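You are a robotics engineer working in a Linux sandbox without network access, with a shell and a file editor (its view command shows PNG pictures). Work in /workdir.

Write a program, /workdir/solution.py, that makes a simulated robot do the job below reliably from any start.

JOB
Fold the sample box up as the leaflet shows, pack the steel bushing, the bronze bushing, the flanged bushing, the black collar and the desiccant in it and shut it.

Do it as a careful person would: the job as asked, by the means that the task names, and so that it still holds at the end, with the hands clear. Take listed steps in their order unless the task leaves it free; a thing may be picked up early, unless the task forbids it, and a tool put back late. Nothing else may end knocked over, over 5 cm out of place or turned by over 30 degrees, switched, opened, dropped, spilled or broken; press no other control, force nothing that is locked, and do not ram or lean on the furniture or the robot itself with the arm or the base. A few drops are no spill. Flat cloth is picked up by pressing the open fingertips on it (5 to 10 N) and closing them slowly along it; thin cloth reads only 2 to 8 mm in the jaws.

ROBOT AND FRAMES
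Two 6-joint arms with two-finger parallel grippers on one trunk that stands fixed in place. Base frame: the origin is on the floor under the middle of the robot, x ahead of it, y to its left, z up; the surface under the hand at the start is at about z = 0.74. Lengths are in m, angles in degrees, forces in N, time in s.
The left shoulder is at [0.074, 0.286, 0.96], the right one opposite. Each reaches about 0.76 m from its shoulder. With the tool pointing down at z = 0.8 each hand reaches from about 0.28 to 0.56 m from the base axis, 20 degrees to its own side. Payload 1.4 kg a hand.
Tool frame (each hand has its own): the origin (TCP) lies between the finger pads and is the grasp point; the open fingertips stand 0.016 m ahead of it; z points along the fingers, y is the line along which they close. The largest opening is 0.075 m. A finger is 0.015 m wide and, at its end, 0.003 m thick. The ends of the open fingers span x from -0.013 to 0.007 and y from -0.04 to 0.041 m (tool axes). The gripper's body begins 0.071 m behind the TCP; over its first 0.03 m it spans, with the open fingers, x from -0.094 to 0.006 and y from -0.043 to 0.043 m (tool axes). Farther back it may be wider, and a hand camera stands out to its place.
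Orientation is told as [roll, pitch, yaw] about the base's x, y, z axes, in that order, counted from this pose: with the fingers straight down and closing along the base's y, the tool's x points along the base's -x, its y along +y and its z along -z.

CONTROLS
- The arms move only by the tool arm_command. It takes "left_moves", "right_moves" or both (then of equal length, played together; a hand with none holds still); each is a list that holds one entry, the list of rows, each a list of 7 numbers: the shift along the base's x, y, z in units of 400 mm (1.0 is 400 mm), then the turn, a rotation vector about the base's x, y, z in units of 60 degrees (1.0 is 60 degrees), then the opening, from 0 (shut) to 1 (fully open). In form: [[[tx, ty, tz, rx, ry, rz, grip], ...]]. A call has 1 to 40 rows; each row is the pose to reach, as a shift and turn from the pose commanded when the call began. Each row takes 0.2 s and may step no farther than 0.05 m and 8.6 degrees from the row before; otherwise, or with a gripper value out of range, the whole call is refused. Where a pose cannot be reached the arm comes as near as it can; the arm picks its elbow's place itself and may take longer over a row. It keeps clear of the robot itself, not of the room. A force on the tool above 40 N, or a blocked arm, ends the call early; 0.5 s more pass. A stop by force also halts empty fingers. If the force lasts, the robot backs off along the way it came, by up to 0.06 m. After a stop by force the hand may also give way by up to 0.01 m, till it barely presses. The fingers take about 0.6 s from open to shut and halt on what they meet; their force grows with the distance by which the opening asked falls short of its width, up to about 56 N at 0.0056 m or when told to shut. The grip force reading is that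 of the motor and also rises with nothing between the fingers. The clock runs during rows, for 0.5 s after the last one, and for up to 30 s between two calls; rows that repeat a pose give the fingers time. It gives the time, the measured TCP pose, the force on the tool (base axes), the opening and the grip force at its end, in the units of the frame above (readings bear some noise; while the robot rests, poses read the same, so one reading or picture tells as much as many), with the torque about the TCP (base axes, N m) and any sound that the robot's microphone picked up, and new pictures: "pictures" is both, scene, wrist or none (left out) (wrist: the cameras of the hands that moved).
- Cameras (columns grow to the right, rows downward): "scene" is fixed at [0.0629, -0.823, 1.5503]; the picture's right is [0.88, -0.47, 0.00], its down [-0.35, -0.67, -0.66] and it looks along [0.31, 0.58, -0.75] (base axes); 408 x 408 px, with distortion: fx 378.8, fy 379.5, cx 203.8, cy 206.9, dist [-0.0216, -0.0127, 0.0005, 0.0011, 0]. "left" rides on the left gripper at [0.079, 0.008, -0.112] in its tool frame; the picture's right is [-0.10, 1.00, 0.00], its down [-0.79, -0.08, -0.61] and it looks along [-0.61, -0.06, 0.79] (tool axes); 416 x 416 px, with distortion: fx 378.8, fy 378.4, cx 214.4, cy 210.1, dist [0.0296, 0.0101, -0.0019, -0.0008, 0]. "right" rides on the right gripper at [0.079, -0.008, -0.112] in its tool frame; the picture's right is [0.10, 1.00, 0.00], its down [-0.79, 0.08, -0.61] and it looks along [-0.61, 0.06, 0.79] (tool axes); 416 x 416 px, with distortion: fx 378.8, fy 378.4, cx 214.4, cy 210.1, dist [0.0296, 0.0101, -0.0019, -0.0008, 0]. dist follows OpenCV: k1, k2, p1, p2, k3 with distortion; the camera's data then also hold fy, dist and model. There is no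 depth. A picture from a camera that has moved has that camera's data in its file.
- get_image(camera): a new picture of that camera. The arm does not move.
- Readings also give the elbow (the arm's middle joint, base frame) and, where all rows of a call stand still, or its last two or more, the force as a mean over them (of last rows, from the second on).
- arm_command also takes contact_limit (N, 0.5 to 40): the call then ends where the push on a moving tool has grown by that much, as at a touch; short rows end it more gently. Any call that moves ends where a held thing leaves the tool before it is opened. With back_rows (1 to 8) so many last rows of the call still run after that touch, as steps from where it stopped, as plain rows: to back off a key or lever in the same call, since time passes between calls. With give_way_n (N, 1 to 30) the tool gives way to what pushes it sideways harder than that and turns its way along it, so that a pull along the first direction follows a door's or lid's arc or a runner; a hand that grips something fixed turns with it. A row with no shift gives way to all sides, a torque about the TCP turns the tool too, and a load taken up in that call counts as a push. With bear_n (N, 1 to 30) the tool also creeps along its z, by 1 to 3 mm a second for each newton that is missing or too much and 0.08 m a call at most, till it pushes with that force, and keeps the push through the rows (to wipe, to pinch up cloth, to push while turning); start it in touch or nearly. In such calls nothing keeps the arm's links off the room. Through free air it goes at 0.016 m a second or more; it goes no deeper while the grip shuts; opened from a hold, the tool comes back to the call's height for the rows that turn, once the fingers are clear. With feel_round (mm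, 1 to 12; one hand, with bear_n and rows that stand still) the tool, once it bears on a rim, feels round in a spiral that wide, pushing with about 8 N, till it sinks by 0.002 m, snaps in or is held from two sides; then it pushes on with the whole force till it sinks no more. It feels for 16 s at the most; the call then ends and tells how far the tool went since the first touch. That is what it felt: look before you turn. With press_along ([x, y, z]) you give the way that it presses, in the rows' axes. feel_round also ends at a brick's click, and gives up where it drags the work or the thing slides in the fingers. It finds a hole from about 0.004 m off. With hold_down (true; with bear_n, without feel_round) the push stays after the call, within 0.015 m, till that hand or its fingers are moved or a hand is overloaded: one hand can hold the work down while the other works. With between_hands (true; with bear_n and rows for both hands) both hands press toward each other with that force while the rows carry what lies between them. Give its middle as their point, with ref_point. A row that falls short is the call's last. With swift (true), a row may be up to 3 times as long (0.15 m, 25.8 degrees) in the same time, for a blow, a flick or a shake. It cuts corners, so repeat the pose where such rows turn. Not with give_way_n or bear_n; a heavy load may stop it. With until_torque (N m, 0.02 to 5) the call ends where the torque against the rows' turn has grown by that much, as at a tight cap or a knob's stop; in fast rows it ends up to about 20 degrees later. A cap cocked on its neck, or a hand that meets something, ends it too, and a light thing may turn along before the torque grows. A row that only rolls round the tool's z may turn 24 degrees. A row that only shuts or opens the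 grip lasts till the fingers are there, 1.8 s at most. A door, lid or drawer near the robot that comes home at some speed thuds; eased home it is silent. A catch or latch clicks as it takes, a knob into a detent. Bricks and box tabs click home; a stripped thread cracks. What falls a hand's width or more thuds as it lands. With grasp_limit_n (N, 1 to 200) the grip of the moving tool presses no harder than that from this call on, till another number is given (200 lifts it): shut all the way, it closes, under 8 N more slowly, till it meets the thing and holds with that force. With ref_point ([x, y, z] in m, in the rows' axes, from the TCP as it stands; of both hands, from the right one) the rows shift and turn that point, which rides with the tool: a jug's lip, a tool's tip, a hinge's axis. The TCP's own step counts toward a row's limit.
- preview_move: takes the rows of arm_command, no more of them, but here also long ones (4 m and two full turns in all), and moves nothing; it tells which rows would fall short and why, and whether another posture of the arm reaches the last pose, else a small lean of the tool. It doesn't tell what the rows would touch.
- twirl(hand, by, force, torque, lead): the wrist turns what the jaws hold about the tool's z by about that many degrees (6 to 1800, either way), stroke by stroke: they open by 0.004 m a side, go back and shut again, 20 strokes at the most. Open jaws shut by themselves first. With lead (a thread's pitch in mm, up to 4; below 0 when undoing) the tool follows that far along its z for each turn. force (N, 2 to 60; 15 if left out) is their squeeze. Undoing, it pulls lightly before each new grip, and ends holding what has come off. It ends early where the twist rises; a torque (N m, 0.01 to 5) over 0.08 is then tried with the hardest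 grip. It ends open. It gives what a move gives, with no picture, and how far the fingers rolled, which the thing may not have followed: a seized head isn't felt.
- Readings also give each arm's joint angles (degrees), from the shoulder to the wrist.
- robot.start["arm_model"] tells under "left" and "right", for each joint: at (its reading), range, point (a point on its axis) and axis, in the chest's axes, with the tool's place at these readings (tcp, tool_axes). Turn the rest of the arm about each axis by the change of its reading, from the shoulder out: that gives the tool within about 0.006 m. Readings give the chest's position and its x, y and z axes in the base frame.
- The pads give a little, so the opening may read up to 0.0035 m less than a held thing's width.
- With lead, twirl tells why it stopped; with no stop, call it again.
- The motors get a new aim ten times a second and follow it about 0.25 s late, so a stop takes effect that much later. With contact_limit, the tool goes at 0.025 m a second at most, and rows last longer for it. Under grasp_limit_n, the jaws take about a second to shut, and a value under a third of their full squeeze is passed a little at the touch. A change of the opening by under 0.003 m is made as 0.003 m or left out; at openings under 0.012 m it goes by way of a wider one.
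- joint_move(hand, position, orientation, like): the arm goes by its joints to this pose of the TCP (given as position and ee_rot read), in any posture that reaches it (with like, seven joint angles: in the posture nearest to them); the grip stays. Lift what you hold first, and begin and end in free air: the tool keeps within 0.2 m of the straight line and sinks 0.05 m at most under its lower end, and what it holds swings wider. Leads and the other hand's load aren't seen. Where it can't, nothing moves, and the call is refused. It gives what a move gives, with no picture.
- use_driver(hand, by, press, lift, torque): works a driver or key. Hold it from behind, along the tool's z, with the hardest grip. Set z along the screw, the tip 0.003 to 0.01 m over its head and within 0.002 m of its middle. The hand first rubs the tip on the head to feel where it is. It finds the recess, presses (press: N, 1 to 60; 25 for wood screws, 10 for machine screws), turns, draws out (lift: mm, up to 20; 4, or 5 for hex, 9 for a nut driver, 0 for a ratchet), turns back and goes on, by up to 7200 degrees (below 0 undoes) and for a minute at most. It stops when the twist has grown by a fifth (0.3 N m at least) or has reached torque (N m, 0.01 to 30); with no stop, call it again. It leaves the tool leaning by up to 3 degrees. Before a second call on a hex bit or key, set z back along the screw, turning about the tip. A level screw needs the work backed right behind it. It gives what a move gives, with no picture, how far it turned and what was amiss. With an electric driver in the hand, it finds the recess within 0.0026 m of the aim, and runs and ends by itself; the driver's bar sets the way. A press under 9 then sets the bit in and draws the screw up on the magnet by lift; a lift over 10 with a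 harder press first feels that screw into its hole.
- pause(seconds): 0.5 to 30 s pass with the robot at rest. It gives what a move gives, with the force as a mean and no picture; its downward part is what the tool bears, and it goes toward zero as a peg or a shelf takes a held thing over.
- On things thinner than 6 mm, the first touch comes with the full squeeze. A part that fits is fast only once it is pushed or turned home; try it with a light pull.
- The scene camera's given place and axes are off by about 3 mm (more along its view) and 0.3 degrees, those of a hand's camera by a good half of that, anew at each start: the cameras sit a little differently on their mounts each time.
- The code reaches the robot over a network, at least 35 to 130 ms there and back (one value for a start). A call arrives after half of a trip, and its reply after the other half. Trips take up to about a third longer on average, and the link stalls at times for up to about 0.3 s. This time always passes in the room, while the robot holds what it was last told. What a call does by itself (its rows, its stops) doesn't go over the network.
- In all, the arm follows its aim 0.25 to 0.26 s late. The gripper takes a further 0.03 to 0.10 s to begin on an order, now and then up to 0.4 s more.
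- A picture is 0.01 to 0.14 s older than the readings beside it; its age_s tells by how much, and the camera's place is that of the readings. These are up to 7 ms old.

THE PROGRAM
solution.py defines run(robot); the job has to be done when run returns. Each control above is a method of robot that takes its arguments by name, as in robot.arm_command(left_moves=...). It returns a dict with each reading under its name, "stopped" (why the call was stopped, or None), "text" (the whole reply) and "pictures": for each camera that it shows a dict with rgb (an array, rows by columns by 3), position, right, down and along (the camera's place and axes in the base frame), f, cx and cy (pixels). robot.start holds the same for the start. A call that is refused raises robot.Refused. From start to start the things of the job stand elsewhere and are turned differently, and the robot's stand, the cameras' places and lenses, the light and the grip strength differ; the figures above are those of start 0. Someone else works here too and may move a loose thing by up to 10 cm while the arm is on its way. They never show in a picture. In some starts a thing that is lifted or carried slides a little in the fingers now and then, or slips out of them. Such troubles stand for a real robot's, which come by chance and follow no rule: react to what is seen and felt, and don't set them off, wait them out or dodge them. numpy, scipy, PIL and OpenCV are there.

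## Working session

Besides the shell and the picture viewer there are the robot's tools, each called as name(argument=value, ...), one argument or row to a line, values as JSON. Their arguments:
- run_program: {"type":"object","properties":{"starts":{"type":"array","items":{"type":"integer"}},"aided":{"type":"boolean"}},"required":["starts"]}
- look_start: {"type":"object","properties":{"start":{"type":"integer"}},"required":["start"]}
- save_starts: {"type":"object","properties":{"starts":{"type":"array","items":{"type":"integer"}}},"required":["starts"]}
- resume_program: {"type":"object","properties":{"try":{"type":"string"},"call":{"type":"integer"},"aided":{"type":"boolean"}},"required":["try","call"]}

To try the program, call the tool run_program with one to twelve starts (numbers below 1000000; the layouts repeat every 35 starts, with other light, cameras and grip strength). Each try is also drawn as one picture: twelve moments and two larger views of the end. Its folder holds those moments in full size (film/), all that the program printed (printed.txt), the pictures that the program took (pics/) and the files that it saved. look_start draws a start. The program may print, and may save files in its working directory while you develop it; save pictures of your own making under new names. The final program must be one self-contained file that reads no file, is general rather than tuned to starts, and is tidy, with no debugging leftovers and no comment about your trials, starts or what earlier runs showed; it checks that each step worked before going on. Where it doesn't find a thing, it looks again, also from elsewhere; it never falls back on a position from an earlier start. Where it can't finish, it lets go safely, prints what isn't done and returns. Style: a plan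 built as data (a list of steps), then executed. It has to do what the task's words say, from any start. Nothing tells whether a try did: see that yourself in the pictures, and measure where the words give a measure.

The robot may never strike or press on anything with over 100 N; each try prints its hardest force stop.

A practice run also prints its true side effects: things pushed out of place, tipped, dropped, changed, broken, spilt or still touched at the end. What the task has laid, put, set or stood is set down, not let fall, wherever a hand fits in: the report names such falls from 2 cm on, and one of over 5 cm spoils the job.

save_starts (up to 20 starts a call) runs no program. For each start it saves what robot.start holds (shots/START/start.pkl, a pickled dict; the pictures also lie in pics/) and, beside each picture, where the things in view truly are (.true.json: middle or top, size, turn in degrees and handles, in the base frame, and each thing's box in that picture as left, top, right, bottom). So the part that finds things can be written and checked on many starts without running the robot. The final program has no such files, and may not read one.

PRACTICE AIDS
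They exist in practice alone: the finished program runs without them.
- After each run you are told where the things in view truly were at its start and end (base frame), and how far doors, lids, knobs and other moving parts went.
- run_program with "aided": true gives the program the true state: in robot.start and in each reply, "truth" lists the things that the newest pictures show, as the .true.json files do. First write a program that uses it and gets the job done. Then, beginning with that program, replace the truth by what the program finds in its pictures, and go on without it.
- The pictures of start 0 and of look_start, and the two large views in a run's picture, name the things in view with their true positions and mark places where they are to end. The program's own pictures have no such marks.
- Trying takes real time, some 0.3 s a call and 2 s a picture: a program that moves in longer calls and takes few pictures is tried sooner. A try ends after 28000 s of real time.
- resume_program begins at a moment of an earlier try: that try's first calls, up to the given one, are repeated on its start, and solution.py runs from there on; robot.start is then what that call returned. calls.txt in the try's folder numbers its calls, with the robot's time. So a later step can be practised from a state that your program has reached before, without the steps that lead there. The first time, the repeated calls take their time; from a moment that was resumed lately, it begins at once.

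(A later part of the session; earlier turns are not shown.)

```bash
cd /workdir; ls; wc -l p*.py dev.py; cat mk.sh; cat p0_head.py p1_arm.py
```

```text
an1.py
an2.py
an3.py
an4.py
an5.py
camutil.py
dev.py
dry.py
e.py
e1.py
e2.py
e_lid.py
e_lock.py
e_pack.py
ed.py
exp1.py
exp2.py
exp3.py
exp4.py
kin.py
lg.sh
lib0.py
mk.sh
mont.py
motion.py
old
p0_head.py
p1_arm.py
p2_box.py
p3_see.py
p4_job.py
p5_fold.py
p6_shut.py
p7_pack.py
pics
pre.py
rep.py
runs
shots
solution.py
start0
sv.py
t1.py
t10.py
t11.py
t12.py
t13.py
t14.py
t15.py
t16.py
t17.py
t18.py
t19.py
t2.py
t20.py
t21.py
t22.py
t23.py
t24.py
t25.py
t26.py
t27.py
t28.py
t29.py
t3.py
t4.py
t5.py
t6.py
t7.py
t8.py
t9.py
tr.sh
truthutil.py
v
vis0.py
x1.py
   53 p0_head.py
  261 p1_arm.py
   80 p2_box.py
  385 p3_see.py
  197 p4_job.py
  289 p5_fold.py
  206 p6_shut.py
  183 p7_pack.py
   84 pre.py
   95 dev.py
 1833 total
# sh mk.sh            -> final program;  sh mk.sh dev LAST TRIES [folder step] -> with logging
cat p0_head.py p1_arm.py p2_box.py p3_see.py p4_job.py p5_fold.py p6_shut.py p7_pack.py > solution.py
if [ "$1" = dev ]; then cat dev.py >> solution.py; echo "LAST,TRIES=${2:-99},${3:-3}" >> solution.py
 if [ -n "$4" ]; then d=$(ls -d /workdir/runs/$4*); echo "RESUME=('$d',$5)" >> solution.py; echo $d; grep -h "^ *[0-9]* $5 " $d/log.txt; else echo "RESUME=None" >> solution.py; fi; fi
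"""Folds the sample box from its flat blank, packs the five parts and shuts the lid."""
import contextlib
import copy
import functools
import re
from collections import namedtuple

import cv2
import numpy as np
from scipy.optimize import linear_sum_assignment
from scipy.spatial.transform import Rotation as Rot

X, Y, Z = np.eye(3)
MM = 0.001
TABLE = 0.74
DOWN = np.diag([-1., 1, -1])
TIP = np.array([0, 0, 0.016])
OPEN = 75.
NONE = np.zeros(3)


class Trouble(Exception):
    """A step cannot go on."""


class Stopped(Trouble):
    """The robot ended a move early, on the way to the way point with this number."""

    def __init__(self, why, way_point):
        super().__init__(why)
        self.way_point = way_point


def cos(deg): return np.cos(np.radians(deg))
def sin(deg): return np.sin(np.radians(deg))
def unit(v): return np.asarray(v, float) / np.linalg.norm(v)
def angle_of(x, y): return np.degrees(np.arctan2(y, x))
def rotvec(R): return Rot.from_matrix(R).as_rotvec()
def from_rpy(rpy): return Rot.from_euler('xyz', rpy, degrees=True).as_matrix() @ DOWN
def to_rpy(R): return Rot.from_matrix(R @ DOWN).as_euler('xyz', degrees=True)


def about(a, rad):
    """Rotation about the unit axis a."""
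    K = np.array([[0, -a[2], a[1]], [a[2], 0, -a[0]], [-a[1], a[0], 0]])
    return np.eye(3) + np.sin(rad) * K + (1 - np.cos(rad)) * K @ K


def turn(axis, deg): return about(unit(axis), np.radians(deg))
def facing(heading, tilt): return turn(Z, heading) @ turn(Y, -tilt) @ DOWN
def above(w, mm, **more): return dict(w, p=w['p'] + mm * MM * Z, **more)
def drawn_back(w, mm, **more): return dict(w, p=w['p'] - mm * MM * w['R'][:, 2], **more)


# ---------------------------------------------------------------- arms

LAG = np.radians([0.3, 1.25, 0.7, 0.9, 0.7, 0.7])      # friction keeps a joint this far behind its aim
PLAY = np.radians([0.27, 0.06, 0, 0.2, 0.15, 0.3])     # backlash between motor and link
STIFF = np.array([80, 80, 80, 10, 10, 10.])            # N m per radian
STRAIGHT = np.radians(17)                              # the elbow's reading with the arm stretched out
MAX_LEAD = 0.09                                        # m; an aim much farther ahead counts as a blocked arm
HULL = MM * np.array([(x, y, z) for x in (-94, 6) for y in (-43, 43) for z in (-87, -117)]
                     + [(x, y, z) for x, z in ((62, -138), (98, -113), (112, -133), (75, -160)) for y in (-25, 25)])


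class Arm:
    """Kinematics of one arm. Poses are those of the point between the fingertips."""
    JOINTS = [0, 1, 3, 4, 5, 6]

    def __init__(self, start, hand):
        model, chest = start['arm_model'][hand], np.array(start['chest position'])
        pick = lambda key: np.array(model[key])[self.JOINTS]
        self.hand = hand
        self.zero, self.range = np.radians(pick('at')), np.radians(pick('range'))
        self.range[2, 0] = STRAIGHT
        self.points = pick('point') + chest
        self.axes = np.array([unit(a) for a in pick('axis')])
        self.tcp = np.array(model['tcp']) + chest
        self.tool = Rot.from_matrix(np.array(model['tool_axes']).T).as_matrix()
        self.offset = np.zeros(6)
        self.q, self.side = self.zero.copy(), np.zeros(6)
        self.read(start)
        self.grip = self.width
        self.forget(self.q)

    def forget(self, aim):
        self.aim, self.goal, self.push, self.push_at, self.moment = aim.copy(), None, np.zeros(3), 0., np.zeros(3)

    def chain(self, q):
        """TCP, tool axes, and each joint's point and axis."""
        R, t, points, axes = np.eye(3), np.zeros(3), [], []
        for p, a, d in zip(self.points, self.axes, q - self.zero):
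            points.append(R @ p + t)
            axes.append(R @ a)
            Q = about(a, d)
            t, R = t + R @ (p - Q @ p), R @ Q
        return R @ self.tcp + t, R @ self.tool, np.array(points), np.array(axes)

    def solve(self, tcp, R, q):
        """Joint angles near q for a TCP pose, and what is left of the error."""
        for _ in range(40):
            p, Q, points, axes = self.chain(q)
            e = np.r_[tcp - p, 0.2 * rotvec(R @ Q.T)]
            if np.linalg.norm(e) < 1e-5:
                break
            J = np.vstack([np.cross(axes, p - points).T, 0.2 * axes.T])
            d = np.linalg.solve(J.T @ J + 1e-5 * np.eye(6), J.T @ e)
            q = np.clip(q + d * min(1, 0.4 / np.abs(d).max()), *self.range.T)
        return q, np.linalg.norm(e)

    def read(self, reply):
        get = lambda key: reply[f'{self.hand}_{key}']
        self.readings = np.array(get('joint angles'))
        q = self.solve(np.array(get('position')), from_rpy(get('ee_rot')), np.radians(self.readings[self.JOINTS]))[0]
        self.side = np.clip(self.side + (q - self.q) / np.radians(0.3), -1, 1)
        self.q, self.width, self.force = q, get('grip_width') / MM, np.array(get('contact_force'))

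    def bias(self, q):
        """True minus read joint angles: the offsets and the wrist's sag under its own weight."""
        p, R, P, A = self.chain(q)
        moment = np.cross(6.9 * (p + R @ [-0.04, 0, -0.10] - P[3]) + 3.9 * (P[5] - P[3]) + 2.2 * (P[4] - P[3]), -Z)
        return self.offset + np.radians(1.0) * (A[3] @ moment) * np.eye(6)[3]

    def true_q(self):
        return self.q + self.bias(self.q) - PLAY * self.side

    def pose(self):
        p, R = self.chain(self.true_q())[:2]
        return p + R @ TIP, R

    def bearing(self, p):
        return angle_of(*(p[:2] - self.points[0][:2]))

    def seed(self, p):
        """An elbow-up posture facing p."""
        return np.radians([self.bearing(p) * self.axes[0][2], 50, 70, 60, 90, 0])

    def posture(self, w):
        return self.solve(w['p'] - w['R'] @ TIP, w['R'], self.seed(w['p']))[0]

    def reach(self, poses):
        """How many of the poses the arm can pass through, clear of its limits, its mount and the table."""
        q = self.seed(poses[0]['p'])
        for n, w in enumerate(poses):
            q, miss = self.solve(w['p'] - w['R'] @ TIP, w['R'], q)
            read = q - self.offset
            margin = np.minimum(read - self.range[:, 0], self.range[:, 1] - read).min()
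            wrist = np.linalg.norm((self.chain(q)[2][3] - self.points[0])[:2])
            low = (w['p'] + HULL @ w['R'].T)[:, 2].min()
            if miss > MM or margin < np.radians(4) or wrist < 0.215 or low < TABLE + 0.008:
                return n
        return len(poses)

    def plan(self, way, step, twist):
        """Joint aims for way points. The aims lead by the friction lag and by the give that yields the push asked for."""
        p, R = self.goal or self.pose()
        grip, push, at, moment = self.grip, self.push, self.push_at, self.moment
        q = self.solve(p - R @ TIP, R, self.true_q())[0]
        read, side, rows = q - self.bias(q), self.side.copy(), []
        for number, w in enumerate(way):
            p1, R1, grip1 = np.array(w.get('p', p), float), w.get('R', R), w.get('grip', grip)
            push1, at1, moment1 = np.array(w.get('push', push), float), w.get('at', at), np.array(w.get('moment', moment), float)
            d = rotvec(R1 @ R.T)
            n = int(np.ceil(max(w.get('rows', 1), np.linalg.norm(p1 - p) / step, np.degrees(np.linalg.norm(d)) / twist)))
            for f in np.arange(1, n + 1) / n:
                pk, Rk = p + (p1 - p) * f, Rot.from_rotvec(d * f).as_matrix() @ R
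                q, miss = self.solve(pk - Rk @ TIP, Rk, q)
                if miss > 2 * MM and not w.get('rough'):
                    raise Trouble(f'the {self.hand} arm does not reach {pk.round(3)}')
                last, read = read, q - self.bias(q)
                side = np.clip(side + (read - last) / np.radians(0.1), -1, 1)
                points, axes = self.chain(q)[2:]
                torque = np.cross(axes, pk + Rk[:, 1] * (at + (at1 - at) * f) * MM - points) @ (push + (push1 - push) * f)
                give = (torque + axes @ (moment + (moment1 - moment) * f)) / STIFF
                give /= max(1, np.linalg.norm(give @ np.cross(axes, pk - Rk @ TIP - points)) / MAX_LEAD)
                rows.append((read + (LAG + PLAY) * side + give, grip + (grip1 - grip) * f if w.get('ramp') else grip1, number))
            p, R, grip, push, at, moment = p1, R1, grip1, push1, at1, moment1
        self.goal, self.push, self.push_at, self.moment, self.wanted = (p, R), push, at, moment, read
        return rows

    def trim(self):
        """An aim that takes out what is left between the wanted and the read joint angles."""
        e, lead = self.wanted + PLAY * self.side - self.q, self.aim - self.q
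        nudge = np.where(lead * e > 0, self.aim + e, self.q + e + LAG * np.sign(e))
        return [(np.where(np.abs(e) > np.radians(0.12), nudge, self.q + 0.5 * lead), self.grip, 0)] * 2


class Hand:
    """Moves one arm of the robot through way points: dicts of p, R, grip (mm), push (N), at (mm along the jaws), rows."""

    def __init__(self, job, name):
        self.job, self.robot, self.name = job, job.robot, name
        self.arm, self.adrift = Arm(job.robot.start, name), True

    def send(self, rows, **options):
        arm, fine, q0 = self.arm, [], self.arm.aim
        for q, grip, number in rows:
            q = np.clip(q, arm.range[:, 0] + 0.01, arm.range[:, 1] - 0.01)
            (p0, R0), (p1, R1) = arm.chain(q0)[:2], arm.chain(q)[:2]
            n = int(max(np.linalg.norm(p1 - p0) / 0.045, np.degrees(np.linalg.norm(rotvec(R1 @ R0.T))) / 8)) + 1
            fine += [(q0 + (q - q0) * k / n, grip, number) for k in range(1, n + 1)]
            q0 = q
        for i in range(0, len(fine), 40):
            p0, R0 = arm.chain(arm.aim)[:2]
            moves = []
            for q, grip, _ in fine[i:i + 40]:
                p, R = arm.chain(q)[:2]
                moves.append([*((p - p0) / 0.4).tolist(), *(np.degrees(rotvec(R @ R0.T)) / 60).tolist(),
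                              float(np.clip(grip / OPEN, 0, 1))])
            arm.aim, arm.grip = q, grip
            reply = self.job.take(self.robot.arm_command(**{self.name + '_moves': [moves]}, **options))
            cut = reply['stopped'] or next((reply[k] for k in reply if 'reach' in k), None)
            if cut:
                arm.forget(arm.q)
                self.adrift = True
                if reply['stopped']:
                    for other in self.job.hands.values():
                        other.resume()
                row = re.search(r'row (\d+)', str(cut))
                raise Stopped(cut, fine[min(i + int(row[1]) if row else i + 1, len(fine)) - 1][2])

    def resume(self):
        """A stop makes both hands let off; one that was bearing on something takes that up again."""
        arm = self.arm
        arm.aim, self.adrift = arm.q.copy(), True
        if arm.push.any():
            self.move(dict(rows=3))

    def move(self, *way, settle=0, step=0.03, twist=6, **options):
        rows = self.arm.plan(way, step, twist)
        self.send(rows + rows[-1:] * (3 if settle else 0), **options)
        for _ in range(settle):
            self.send(self.arm.trim())

    def persist(self, *way, **options):
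        """A move at the card that goes on where the card slides off the fingers, and after a single jolt."""
        arm, full, jolts = self.arm, [], 0
        state = dict(self.here(), grip=arm.grip, push=arm.push, at=arm.push_at, moment=arm.moment)
        for w in way:
            state.update({key: w[key] for key in state if key in w})
            full.append({**w, **state})
        for _ in range(5):
            try:
                return self.move(*full, **options)
            except Stopped as stop:
                jolts += 'held thing' not in str(stop)
                if jolts > 1:
                    raise
                full = full[stop.way_point:]

    def bear(self, w, force, at=0):
        """Touches down gently at the way point, then presses down with that force."""
        self.persist(dict(w, rows=3), dict(push=-4 * Z, at=at, rows=4), dict(push=-force * Z, rows=3))

    def anchor(self):
        """Makes the commanded pose known again, by a small absolute move."""
        arm = self.arm
        p, R = arm.chain(arm.q)[:2]
        p = p + 5 * MM * Z
        with contextlib.suppress(self.robot.Refused):
            self.job.take(self.robot.joint_move(hand=self.name, position=p.tolist(), orientation=to_rpy(R).tolist(),
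                                                like=arm.readings.tolist()))
            arm.forget(arm.solve(p, R, arm.q)[0])
            self.adrift = False

    def here(self):
        return dict(zip('pR', self.arm.goal or self.arm.pose()))

    def travel(self, w, height=60, settle=0):
        """Goes to a way point by the joints, at least so high (mm) and as much higher as it takes to pass over everything."""
        arm, start, grip = self.arm, self.here(), w.get('grip', self.arm.grip)
        q0, q1, path = arm.true_q(), arm.posture(w), []
        for f in np.linspace(0, 1, int(np.abs(q1 - q0).max() / 0.08) + 2)[1:-1]:
            p, R = arm.chain(q0 + (q1 - q0) * f)[:2]
            path.append(dict(p=p + R @ TIP, R=R, grip=grip, rough=True))
        path = [dict(start, push=NONE, moment=NONE, rough=True), *path, dict(p=w['p'], R=w['R'], grip=grip, rough=True)]
        for level in TABLE + np.arange(height, 280, 15) * MM:
            way = [above(v, max(0, level - v['p'][2]) / MM) for v in path]
            if all(self.job.room(v, max(grip, arm.width)) > 11 for v in way[1:-1]):
                break
        if self.adrift:
            self.move(way[0])
            self.anchor()
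        self.move(*way, w, step=0.04, twist=7.5, settle=settle)

    def choose(self, options, poses):
        """The first of the options with which the most of its poses are in reach, and how many these are."""
        best = -1, None
        for option in options:
            way = poses(option)
            n = self.arm.reach(way)
            if n > best[0]:
                best = n, option
            if n == len(way):
                break
        return best[::-1]

    def jaws(self, width, force=None):
        """Opens or shuts the fingers where the hand stands, till they rest."""
        options = dict(grasp_limit_n=force) if force else {}
        for _ in range(4):
            before = self.arm.width
            self.send([(self.arm.aim, width, 0)], **options)
            if abs(self.arm.width - before) < 1.5 or abs(self.arm.width - width) < 3.5:
                break

    def pinch(self, force, low, high, what):
        self.jaws(0, force)
        if not low < self.arm.width < high:
            raise Trouble(f'the {self.name} hand has missed the {what}')

    def wait(self, seconds):
        self.job.take(self.robot.pause(seconds=seconds))
```

```bash
cd /workdir; cat p2_box.py p3_see.py
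```

```text
# ---------------------------------------------------------------- the box and the parts

CARD = 3.


def whole(half):
    return half + [(-x, y) for x, y in half[::-1]]


# name: parent, a point of the hinge, the way out from it, outline; in mm on the flat blank, +y toward the front wall
PANELS = {
    'base': (None, None, None, whole([(96.5, -81.6), (96.5, 81.6)])),
    'front': ('base', (0, 81.6), (0, 1), whole([(96.5, 81.6), (96.5, 128.6)])),
    'top': ('front', (0, 128.6), (0, 1), whole([(94, 128.6), (94, 135.4)])),
    'inner': ('top', (0, 135.4), (0, 1),
              whole([(94, 135.4), (91.5, 181.5), (71, 181.5), (68, 185), (38, 185), (35, 181.5)])),
    'back': ('base', (0, -81.6), (0, -1), whole([(96.5, -128.8), (96.5, -81.6)])),
    'lid': ('back', (0, -128.8), (0, -1), whole([(91.9, -281.5), (91.9, -128.8)])),
    'flap': ('lid', (0, -281.5), (0, -1), whole([(75, -320), (88, -281.5)])),
}
for _side, _s in (('near', -1), ('far', 1)):
    for _name, _parent, _hinge, _out, _outline in (
            ('side', 'base', (96.5, 0), (1, 0), [(96.5, -78.2), (143.8, -78.2), (143.8, 78.2), (96.5, 78.2)]),
            ('front ear', _side + ' side', (120.5, 78.2), (0, 1), [(99, 78.2), (142, 78.2), (142, 118), (131, 136.5), (99, 136.5)]),
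            ('back ear', _side + ' side', (120.5, -78.2), (0, -1), [(99, -131.5), (131, -131.5), (142, -114), (142, -78.2), (99, -78.2)]),
            ('wing', 'lid', (91.9, -219), (1, 0), [(91.9, -275), (130, -259), (130, -179), (122, -161), (110, -146), (91.9, -134)])):
        PANELS[f'{_side} {_name}'] = (_parent, (_s * _hinge[0], _hinge[1]), (_s * _out[0], _out[1]),
                                      [(_s * x, y) for x, y in _outline[::_s]])
HINGES = [name for name in PANELS if name != 'base']
SLABS = {name: MM * np.array([(x, y, z) for x, y in panel[3] if y < 182 for z in (0, CARD)]) for name, panel in PANELS.items()}

# in mm: waist is the width in the jaws, slot the place in the box, and each rim has a radius, a height and a weight
Part = namedtuple('Part', 'diameter waist height colour slot rims')
PARTS = {
    'steel bushing': Part(44, 44, 20, 'grey', (0, 27), [(21.5, 20, 0.7), (14.8, 20, 0.5), (18, 20, -0.4)]),
    'bronze bushing': Part(38, 38, 21, 'orange', (52, 27), [(18.5, 20, 0.5), (14, 20, 0.5)]),
    'flanged bushing': Part(48, 36, 21, 'grey', (27, -30), [(18, 20, 0.6), (14.5, 20, 0.25), (23.7, 4, 0.3), (21.5, 20, -0.4)]),
    'black collar': Part(47, 47, 17, 'black', (-27, -30), [(23.5, 17, 0.6), (14.8, 17, 0.5)]),
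    'desiccant': Part(38, 37, 20, 'green', (-52, 27), [(18.7, 20, 1)]),
}


class Box:
    """Where the box lies and how far each hinge is folded (degrees)."""

    def __init__(self):
        self.origin, self.yaw = np.array([0, 0, TABLE]), 0.
        self.angle = dict.fromkeys(HINGES, 0.)

    @property
    def R(self):
        return turn(Z, self.yaw)

    def at(self, *p):
        """A point given in mm in the box's axes."""
        return self.origin + self.R @ np.ravel(p) * MM

    def frames(self, **angles):
        """For each panel, the turn and shift that take points of the flat blank (m) to the room."""
        out = {'base': (self.R, self.origin)}
        for name in HINGES:
            parent, hinge, way, _ = PANELS[name]
            R, t = out[parent]
            h = np.array([*hinge, CARD / 2]) * MM
            Q = turn(np.cross([*way, 0], Z), angles.get(name.replace(' ', '_'), self.angle[name]))
            out[name] = (R @ Q, t + R @ (h - Q @ h))
        return out

    def local(self, p):
        """A point of the room in mm in the box's axes."""
        return (p - self.origin) @ self.R / MM

    def on(self, name, x, y, z=CARD / 2, **angles):
        """A point of the flat blank (mm) as it rides on its panel, and that panel's axes."""
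        R, t = self.frames(**angles)[name]
        return R @ np.array([x, y, z]) * MM + t, R

    def corners(self):
        return [SLABS[name] @ R.T + t for name, (R, t) in self.frames().items()]

# ---------------------------------------------------------------- seeing

FINGER = [(0, -6, 2.5), (22, -22, 6), (56, -47, 20), (82, -94, 25)]    # mm: height over the tip, back edge, thickness


def lookup(image, uv):
    """The picture's values at pixel positions."""
    flat = uv.reshape(len(uv), -1, 2).astype(np.float32)
    values = cv2.remap(image, flat[..., 0], flat[..., 1], cv2.INTER_LINEAR, borderMode=cv2.BORDER_REPLICATE)
    return values.reshape(uv.shape[:-1] + image.shape[2:])


def fill(image, uv, value=1):
    cv2.fillConvexPoly(image, cv2.convexHull(np.round(np.clip(uv, -5000, 5000) * 8).astype(np.int32)), value, shift=3)


class View:
    """A picture, with what it takes to work out where its camera truly stood."""

    def __init__(self, name, picture, arms):
        self.name, self.arm, self.jitter = name, arms.get(name), np.zeros(6)
        self.rgb = picture['rgb'].astype(np.float32)
        self.K = np.array([[picture['f'], 0, picture['cx']], [0, picture.get('fy', picture['f']), picture['cy']], [0, 0, 1]])
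        self.lens = np.array(picture.get('dist', np.zeros(5)), float)
        self.p = np.array(picture['position'], float)
        self.R = Rot.from_matrix(np.array([picture['right'], picture['down'], picture['along']], float).T).as_matrix()
        smooth = cv2.GaussianBlur(self.rgb, (0, 0), 0.7)
        self.red = smooth[..., 0] - smooth[..., 2]
        self.warmth = self.red / (smooth.mean(2) + 15)
        self.free = np.ones(self.red.shape, np.uint8)
        self.tcp, self.tool = self.p, self.R
        if self.arm:
            self.q, self.side, self.width = self.arm.q.copy(), self.arm.side.copy(), self.arm.width
            self.tcp, self.tool = self.arm.chain(self.q)[:2]
            self.hide_hand()
        self.mount = self.tool.T @ (self.p - self.tcp), self.tool.T @ self.R
        self.place(np.zeros(6))
        for arm in arms.values():
            if arm is not self.arm:
                self.hide_arm(arm)

    def hide_arm(self, arm):
        tcp, R, joints, _ = arm.chain(arm.true_q())
        cube = 0.04 * (np.indices((2, 2, 2)).reshape(3, -1).T * 2 - 1)
        tips = MM * np.array([(x, s * (arm.width / 2 + 5), 3) for x in (-9, 9) for s in (-1, 1)])
        pieces = [np.vstack([joints[a] + cube, joints[b] + cube]) for a, b in ((0, 2), (2, 3), (3, 5))]
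        for piece in pieces + [tcp + (np.vstack([HULL, tips]) + TIP) @ R.T]:
            if ((piece - self.p) @ self.R[:, 2]).min() > 0.02:
                fill(self.free, self.project(piece), 0)

    def hide_hand(self):
        pieces = [[(x, y, -h) for x in (-94, 7) for y in (-60, 60) for h in (80, 106)]]
        for s in (-1, 1):
            for pair in zip(FINGER, FINGER[1:]):
                pieces.append([(x, s * (self.width / 2 + y), -h) for h, back, thick in pair for x in (back, 7) for y in (0, thick)])
        for piece in pieces:
            fill(self.free, self.project(self.on_hand(piece)), 0)
        self.free = cv2.erode(self.free, np.ones((25, 25), np.uint8))

    def on_hand(self, points):
        return self.tcp + (np.array(points) * MM + TIP) @ self.tool.T

    def place(self, error):
        """Puts the camera where the known errors have it; gives its motion (shift, turn) for each joint and mount error."""
        twists = np.zeros((6, 6))
        if self.arm:
            q = self.q + self.arm.bias(self.q) - PLAY * self.side + self.jitter
            self.tcp, self.tool, points, axes = self.arm.chain(q)
            twists = np.hstack([np.cross(points, axes), axes])
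        self.p = self.tcp + self.tool @ (self.mount[0] + error[:3])
        self.R = self.tool @ Rot.from_rotvec(error[3:]).as_matrix() @ self.mount[1]
        axes = self.tool.T
        return np.vstack([twists, np.hstack([axes, 0 * axes]), np.hstack([np.cross(self.p, axes), axes])])

    def project(self, points):
        Q = (points - self.p) @ self.R
        x, y = np.moveaxis(Q[..., :2] / np.maximum(Q[..., 2:], 0.01), -1, 0)
        k1, k2, p1, p2 = self.lens[:4]
        r = np.minimum(x * x + y * y, 1.5)
        k = 1 + k1 * r + k2 * r * r
        bent = np.stack([x * k + 2 * p1 * x * y + p2 * (r + 2 * x * x), y * k + p1 * (r + 2 * y * y) + 2 * p2 * x * y], -1)
        return bent * self.K.diagonal()[:2] + self.K[:2, 2]

    def shows(self, uv):
        inside = (uv > 2).all(-1) & (uv < np.array(self.red.shape[::-1]) - 3).all(-1)
        return inside & (lookup(self.free, uv) > 0)

    def wrench(self, points, normals):
        """How far (pixels) points move along picture directions, for each shift and turn of them."""
        uv = self.project(points)
        g = np.stack([np.sum((self.project(points + 1e-4 * e) - uv) * normals, -1) for e in np.eye(3)], -1) / 1e-4
        return np.hstack([g, np.cross(points, g)])

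    def shape(self, frames):
        """The pixels that the box covers."""
        mask = np.zeros(self.red.shape, np.uint8)
        for name, (R, t) in frames.items():
            fill(mask, self.project(SLABS[name] @ R.T + t))
        return mask

    def card(self, mask=None):
        """From -1 (not card) to 1 (card) for each pixel; mask tells roughly where the card is."""
        inside = np.zeros_like(self.free) if mask is None else mask & self.free
        plain = np.median(self.warmth[(self.free > inside) & (self.warmth < 0.25)].tolist() or [0])
        brown = np.median(self.warmth[inside > 0]) if inside.sum() > 500 else 0
        return np.clip((self.warmth - plain) / max(brown - plain, 0.35) * 4 - 2, -1, 1) * self.free

    def outline(self, frames, reach=3):
        """The points of the box's edges that show against the background: panel, point, and normal in the picture."""
        names, faces, along = EDGES
        R, t = (np.array([frames[name][k] for name in PANELS])[names] for k in (0, 1))
        faces = np.einsum('nij,nkj->nki', R, faces) + t[:, None]
        uv = self.project(faces)
        tangent = self.project(faces[:, 0] + np.einsum('nij,nj->ni', R, along) * MM) - uv[:, 0]
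        length = np.linalg.norm(tangent, axis=1, keepdims=True)
        normal = tangent[:, ::-1] * [1, -1] / (length + 1e-9)
        mask, middle = self.shape(frames), uv.mean(1)
        covered = lambda d: lookup(mask, middle + d * normal) > 0
        normal *= np.where(covered(4), -1, 1)[:, None]
        outer = np.argmax(np.einsum('nkj,nj->nk', uv, normal), 1)
        points = faces[np.arange(len(faces)), outer] * 0.6 + faces.mean(1) * 0.4
        use = (length[:, 0] > 0.25) & covered(-2) & ~covered(4) & ~covered(4 + reach / 3)
        use &= self.shows(middle + 3 * normal) & self.shows(middle - 3 * normal)
        return names[use], points[use], normal[use]

    def edges(self, frames, reach):
        """The outline's points whose edge is found within reach pixels, and how far off it lies."""
        names, points, normal = self.outline(frames, reach)
        if not len(names):
            return names, points, normal, np.zeros(0)
        uv, step = self.project(points), max(0.5, reach / 12)
        s = np.arange(-reach - 3 * step, reach + 3.1 * step, step)
        line = uv[:, None] + normal[:, None] * s[:, None]
        values = lookup(self.red if reach < 6 else cv2.GaussianBlur(self.warmth, (0, 0), step), line)
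        drop, s = values[:, 1:-3] - values[:, 3:-1], s[2:-2]
        drop *= self.shows(line[:, 4:]) & self.shows(line[:, :-4])
        k = np.clip(np.argmax(drop * np.exp(-0.5 * (s / reach) ** 2), 1), 1, len(s) - 2)
        a, b, c = (drop[np.arange(len(k)), k + d] for d in (-1, 0, 1))
        shift = s[k] + step * np.clip(0.5 * (a - c) / np.minimum(a - 2 * b + c, -1e-9), -1, 1)
        card = self.card(self.shape(frames))
        inner, beyond = (lookup(card, uv + normal * (shift + d)[:, None]) for d in (-2 - step, 2 + step))
        good = (b > 0) & (inner - beyond > 0.8)
        return names[good], points[good], normal[good], shift[good]

    def steps_along(self, xs):
        """For each x, how sharply the colour changes all along that line on the table's plane; nan where it is not seen."""
        grid = np.stack(np.meshgrid(xs, np.arange(-0.6, 0.4, 0.005), [TABLE], indexing='ij'), -1)[:, :, 0]
        uv = self.project(grid)
        plane = cv2.blur(lookup(np.log(self.rgb + 10), uv), (7, 2))
        bare = cv2.erode(np.uint8(self.shows(uv) & (lookup(self.warmth, uv) < 0.25)), np.ones((5, 7), np.uint8)) > 0
        change = np.linalg.norm(np.roll(plane, 2, 0) - np.roll(plane, -2, 0), axis=2)
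        change[:2] = change[-2:] = 0
        return np.array([np.percentile(row[seen], 35) if seen.sum() > 12 else np.nan for row, seen in zip(change, bare)])

    def rings(self, names, centre, span, floor):
        """Where the named parts may stand within span of centre, by its circular edges and its colour: (score, name, xy)."""
        cell = 1.25
        steps = np.arange(-span - 0.03, span + 0.03, cell * MM)
        grid = np.stack(np.meshgrid(steps, steps, indexing='ij'), -1) + centre[:2]
        k = np.arange(-22, 23) * cell
        spoke = k[:, None] + 1j * k + 1e-9
        smooth, slopes, found = cv2.GaussianBlur(self.rgb, (0, 0), 0.7), {}, []
        for height in (4, 17, 20):
            uv = self.project(np.dstack([grid, np.full(grid.shape[:2], floor + height * MM)]))
            top, shown = lookup(smooth, uv), self.shows(uv)
            along, across = np.gradient(top, axis=(0, 1))
            slope = np.mean((along + 1j * across) ** 2, 2)
            slopes[height] = shown * slope / (np.abs(slope) + 6)
        plain = top[shown & (lookup(self.warmth, uv) < 0.25)]
        r, g, b = np.moveaxis(top / (np.median(plain, 0) + 1 if len(plain) > 8000 else 130), -1, 0)
        neutral = (r < 1.4 * b) & (g < 1.3 * r)
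        colours = dict(orange=(r > 2.2 * b) & (r > 0.4), green=g > 1.5 * r, black=neutral & (g < 0.6), grey=neutral & (g > 0.47))
        for name in names:
            part, score = PARTS[name], 0
            for radius, height, weight in part.rims:
                ring = np.exp(-0.5 * ((np.abs(spoke) - radius) / 0.7) ** 2)
                ring = weight * ring / ring.sum() * (spoke / np.abs(spoke)) ** 2
                score += cv2.filter2D(slopes[height].real, -1, ring.real) + cv2.filter2D(slopes[height].imag, -1, ring.imag)
            face = np.abs(np.abs(spoke) - part.rims[0][0] + 2.5) < 1.5
            score *= np.minimum(1, 1.4 * cv2.filter2D(colours[part.colour] * 1., -1, face / face.sum()))
            peaks = (score > 0.3) & (score == cv2.dilate(score, np.ones((21, 21))))
            found += [(score[i, j], name, grid[i, j]) for i, j in np.argwhere(peaks)]
        return found


def edge_points(spacing=4):
    """Points along all panels' outlines: panel number, the point on both faces, and the outline's direction."""
    names, faces, along = [], [], []
    for number, (_, _, _, outline) in enumerate(PANELS.values()):
        for a, b in zip(np.array(outline), np.roll(outline, -1, 0)):
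            length = np.linalg.norm(b - a)
            for s in np.arange(3, length - 2, spacing):
                names.append(number)
                faces.append([[*(a + (b - a) * s / length), z] for z in (0, CARD)])
                along.append([*(b - a) / length, 0])
    return np.array(names), np.array(faces) * MM, np.array(along)


EDGES = edge_points()


class Sight:
    """One running estimate of the joints' offsets, the cameras' mounts, and the box's pose and hinge angles."""
    FIRST = {'left': 0, 'right': 12, 'scene': 24, 'box': 36, 'hinges': 39}
    USUAL = np.radians([0, 0.8, -1.3, 1.5, 0, 0])
    JITTER = np.radians([0.08, 0.08, 0.08, 0.15, 0.15, 0.2])
    TOLERANCE = np.radians(np.r_[([0.5] * 6 + [0.12] * 3 + [0.4] * 3) * 2, [90] * 12, 0.12, 0.12, 0.5, [1] * len(HINGES)])

    def __init__(self, arms, box):
        self.arms, self.box = arms, box
        hand = np.r_[np.radians([1, 0.6, 0.6, 1.5, 3, 3]), [0.0025] * 3, np.radians([0.25] * 3)]
        scene = np.r_[[1e-6] * 6, [0.005] * 3, np.radians([0.35] * 3)]
        self.cov = np.diag(np.r_[hand, hand, scene, [1e-4] * 3, np.radians([0.2] * len(HINGES))] ** 2)
        self.errors = np.zeros(36)
        self.errors[:6] = self.errors[12:18] = self.USUAL
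        self.set(self.get())

    def get(self):
        box = self.box
        return np.r_[self.errors, box.origin[:2], np.radians([box.yaw] + [box.angle[name] for name in HINGES])]

    def set(self, x):
        self.errors = x[:36].copy()
        for name, arm in self.arms.items():
            arm.offset = x[self.FIRST[name]:][:6].copy()
        self.box.origin, self.box.yaw = np.array([*x[36:38], TABLE]), np.degrees(x[38])
        self.box.angle = dict(zip(HINGES, np.degrees(x[39:])))

    def place(self, view):
        first = self.FIRST[view.name]
        return view.place(self.errors[first + 6:first + 12])

    def loosen(self, shift, spin):
        """The box may have moved so far (mm, degrees), and its folds may have crept."""
        creep = [0.05 + abs(self.box.angle[name]) / 300 for name in HINGES]
        drift = np.radians(([0.02] * 6 + [0] * 6) * 2 + [0] * 12)
        self.cov += np.diag(np.r_[drift, shift * MM, shift * MM, np.radians([spin] + creep)] ** 2)

    def settle(self, name, angle, spread):
        """A hinge's angle is known from elsewhere, to within so many degrees."""
        k, self.box.angle[name] = 39 + HINGES.index(name), angle
        self.cov[k] = self.cov[:, k] = 0
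        self.cov[k, k] = np.radians(spread) ** 2

    def box_twists(self, frames):
        """For each panel, its motion with the box's pose and with each hinge."""
        twists = {'base': np.zeros((3 + len(HINGES), 6))}
        twists['base'][:3] = [[*X, 0, 0, 0], [*Y, 0, 0, 0], [*np.cross(self.box.origin, Z), *Z]]
        for k, name in enumerate(HINGES):
            parent, hinge, way, _ = PANELS[name]
            R, t = frames[parent]
            axis, point = R @ np.cross([*way, 0], Z), R @ np.array([*hinge, CARD / 2]) * MM + t
            twists[name] = twists[parent].copy()
            twists[name][3 + k] = [*np.cross(point, axis), *axis]
        return np.array([twists[name] for name in PANELS])

    def jacobian(self, view, twists, panels, points, normals):
        """How the outline's points move across their edges with the estimate, and with the play of the view's own arm."""
        wrench, first = view.wrench(points, normals), self.FIRST[view.name]
        J = np.zeros((len(points), len(self.cov)))
        J[:, first:first + 12] = -wrench @ self.place(view).T
        J[:, 36:] = np.einsum('nkj,nj->nk', twists[panels], wrench)
        return J, J[:, first:first + 6]

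    def best_views(self, views, count):
        """Which of these imagined pictures would together settle the most doubt."""
        frames, gains, chosen = self.box.frames(), [], []
        twists, known = self.box_twists(frames), np.linalg.inv(self.cov)
        for view in views:
            self.place(view)
            J, play = (part / 3 for part in self.jacobian(view, twists, *view.outline(frames, 12)))
            gains.append(J.T @ J - J.T @ play @ np.linalg.solve(play.T @ play + np.diag(self.JITTER ** -2), play.T @ J))
        for _ in range(min(count, len(views))):
            doubt = lambda k: np.inf if k in chosen else np.linalg.inv(known + gains[k]).diagonal() @ self.TOLERANCE ** -2
            chosen.append(min(range(len(views)), key=doubt))
            known += gains[chosen[-1]]
        return chosen

    def fit(self, views, reaches=(36, 24, 14, 8, 5, 3, 3)):
        """Fits the box's outline to the pictures, from coarse to fine; gives the covariance that results."""
        prior, n = self.get(), len(self.cov)
        weight = np.diag(np.r_[np.zeros(n), np.tile(self.JITTER ** -2, len(views))])
        weight[:n, :n] = np.linalg.inv(self.cov)
        x = np.zeros(len(weight))
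        for reach in reaches:
            frames = self.box.frames()
            twists, rows, shifts = self.box_twists(frames), [], []
            for k, view in enumerate(views):
                view.jitter = x[n + 6 * k:][:6]
                self.place(view)
                *outline, shift = view.edges(frames, reach)
                J = np.zeros((len(shift), len(x)))
                J[:, :n], J[:, n + 6 * k:n + 6 * k + 6] = self.jacobian(view, twists, *outline)
                rows.append(J)
                shifts.append(shift)
            J, shift, step = np.vstack(rows), np.concatenate(shifts), np.zeros(len(x))
            for scale in reach * np.array([1, 0.5, 0.3, 0.25]):
                w = 1 / (1 + ((shift - J @ step) / scale) ** 2) / (2 + reach / 3) ** 2
                total = (J.T * w) @ J + weight
                step = np.linalg.solve(total, (J.T * w) @ shift - weight @ x)
            x = x + step
            self.set(prior + x[:n])
        for k, view in enumerate(views):
            view.jitter = x[n + 6 * k:][:6]
            self.place(view)
        return np.linalg.inv(total)[:n, :n]

    def misfit(self, views, **angles):
        """The pixels in which the box's shape and the pictures disagree, as a share of those it covers."""
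        frames, wrong, covered = self.box.frames(**angles), 0, 1
        for view in views:
            shape = view.shape(frames)
            wrong += np.sum(np.maximum(view.evidence * (1 - 2. * shape), 0))
            covered += view.covered
        return wrong / covered

    def weigh(self, views):
        """Prepares the pictures for misfit, from where the box is taken to be."""
        frames = self.box.frames()
        for view in views:
            shape = view.shape(frames)
            view.evidence = view.card(shape) * cv2.dilate(shape, np.ones((101, 101), np.uint8))
            view.covered = np.sum(shape & view.free)

    def update(self, views, ranges=None):
        """Takes in new pictures. For the hinges in ranges, all angles in between are tried. Gives the misfit."""
        prior, cov = self.get(), self.fit(views)
        self.weigh(views)
        misfit = self.misfit(views)
        for name, (low, high) in (ranges or {}).items():
            key = name.replace(' ', '_')
            other = min(np.arange(low, high + 1, 3), key=lambda a: self.misfit(views, **{key: a}))
            if abs(other - self.box.angle[name]) > 5:
                before = self.get()
                prior[39 + HINGES.index(name)] = np.radians(other)
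                self.set(prior)
                again = self.fit(views)
                if self.misfit(views) < misfit - 0.002:
                    cov, misfit = again, self.misfit(views)
                else:
                    self.set(before)
        self.cov = cov
        return misfit

    def find_fingertips(self, views):
        """The fingertips in the mean of a hand's pictures tell how its camera sits."""
        view, first = views[0], self.FIRST[views[0].name] + 6
        grey = np.mean([v.rgb.mean(2) for v in views], 0)
        for s in (-1, 1):
            camera = self.place(view)[6:]
            points = view.on_hand([(3.5, s * view.width / 2, 0), (6, s * (view.width / 2 + 1), 0)])
            uv = view.project(points)
            u0, v0 = np.round(uv[1]).astype(int) - 18
            patch = grey[v0:v0 + 44, u0:u0 + 37]
            dark = patch < (np.percentile(patch, 5) + np.median(patch[:6])) / 2
            top = np.argmax(np.cumprod(dark[::-1].sum(1) > 1)[::-1])
            if 2 < top < 34:
                columns = np.flatnonzero(dark[top + 6])
                found = [u0 + (columns[0] - 0.5 if s > 0 else columns[-1] + 0.5), v0 + top - 0.5]
                H = np.zeros((2, len(self.cov)))
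                H[:, first:first + 6] = -view.wrench(points, np.eye(2)) @ camera.T
                gain = self.cov @ H.T @ np.linalg.inv(H @ self.cov @ H.T + np.eye(2))
                self.set(self.get() + gain @ (found - uv.diagonal()))
                self.cov -= gain @ H @ self.cov

    def find_box(self, views, swing):
        """Puts the box, turned by up to swing, where its ground plan best matches the pictures; gives the match, 1 at best."""
        cell, box, best = 0.006, self.box, (0,)
        grid = np.stack(np.meshgrid(np.arange(-0.2, 1.2, cell), np.arange(-1, 0.8, cell), indexing='ij'), -1)
        seen, slabs = np.zeros(grid.shape[:2], np.float32), [slab - box.origin for slab in box.corners()]
        for view in views:
            self.place(view)
            uv = view.project(np.dstack([grid, np.full(seen.shape, TABLE)]))
            seen += lookup(view.card().astype(np.float32), uv) * view.shows(uv)
        for spin in range(-swing, swing, 4):
            shape = np.zeros((121, 121), np.uint8)
            for slab in slabs:
                fill(shape, (slab @ turn(Z, spin).T)[:, 1::-1] / cell + 60)
            pattern = 2. * shape - cv2.dilate(shape, np.ones((9, 9), np.uint8))
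            score = cv2.filter2D(np.clip(seen, -1, 1), -1, pattern, borderType=cv2.BORDER_CONSTANT) / np.abs(pattern).sum()
            best = max(best, (score.max(), spin, *grid.reshape(-1, 2)[score.argmax()]))
        if best[0] > 0.2:
            box.yaw, box.origin = box.yaw + best[1], np.array([*best[2:], TABLE])
        return best[0]
```

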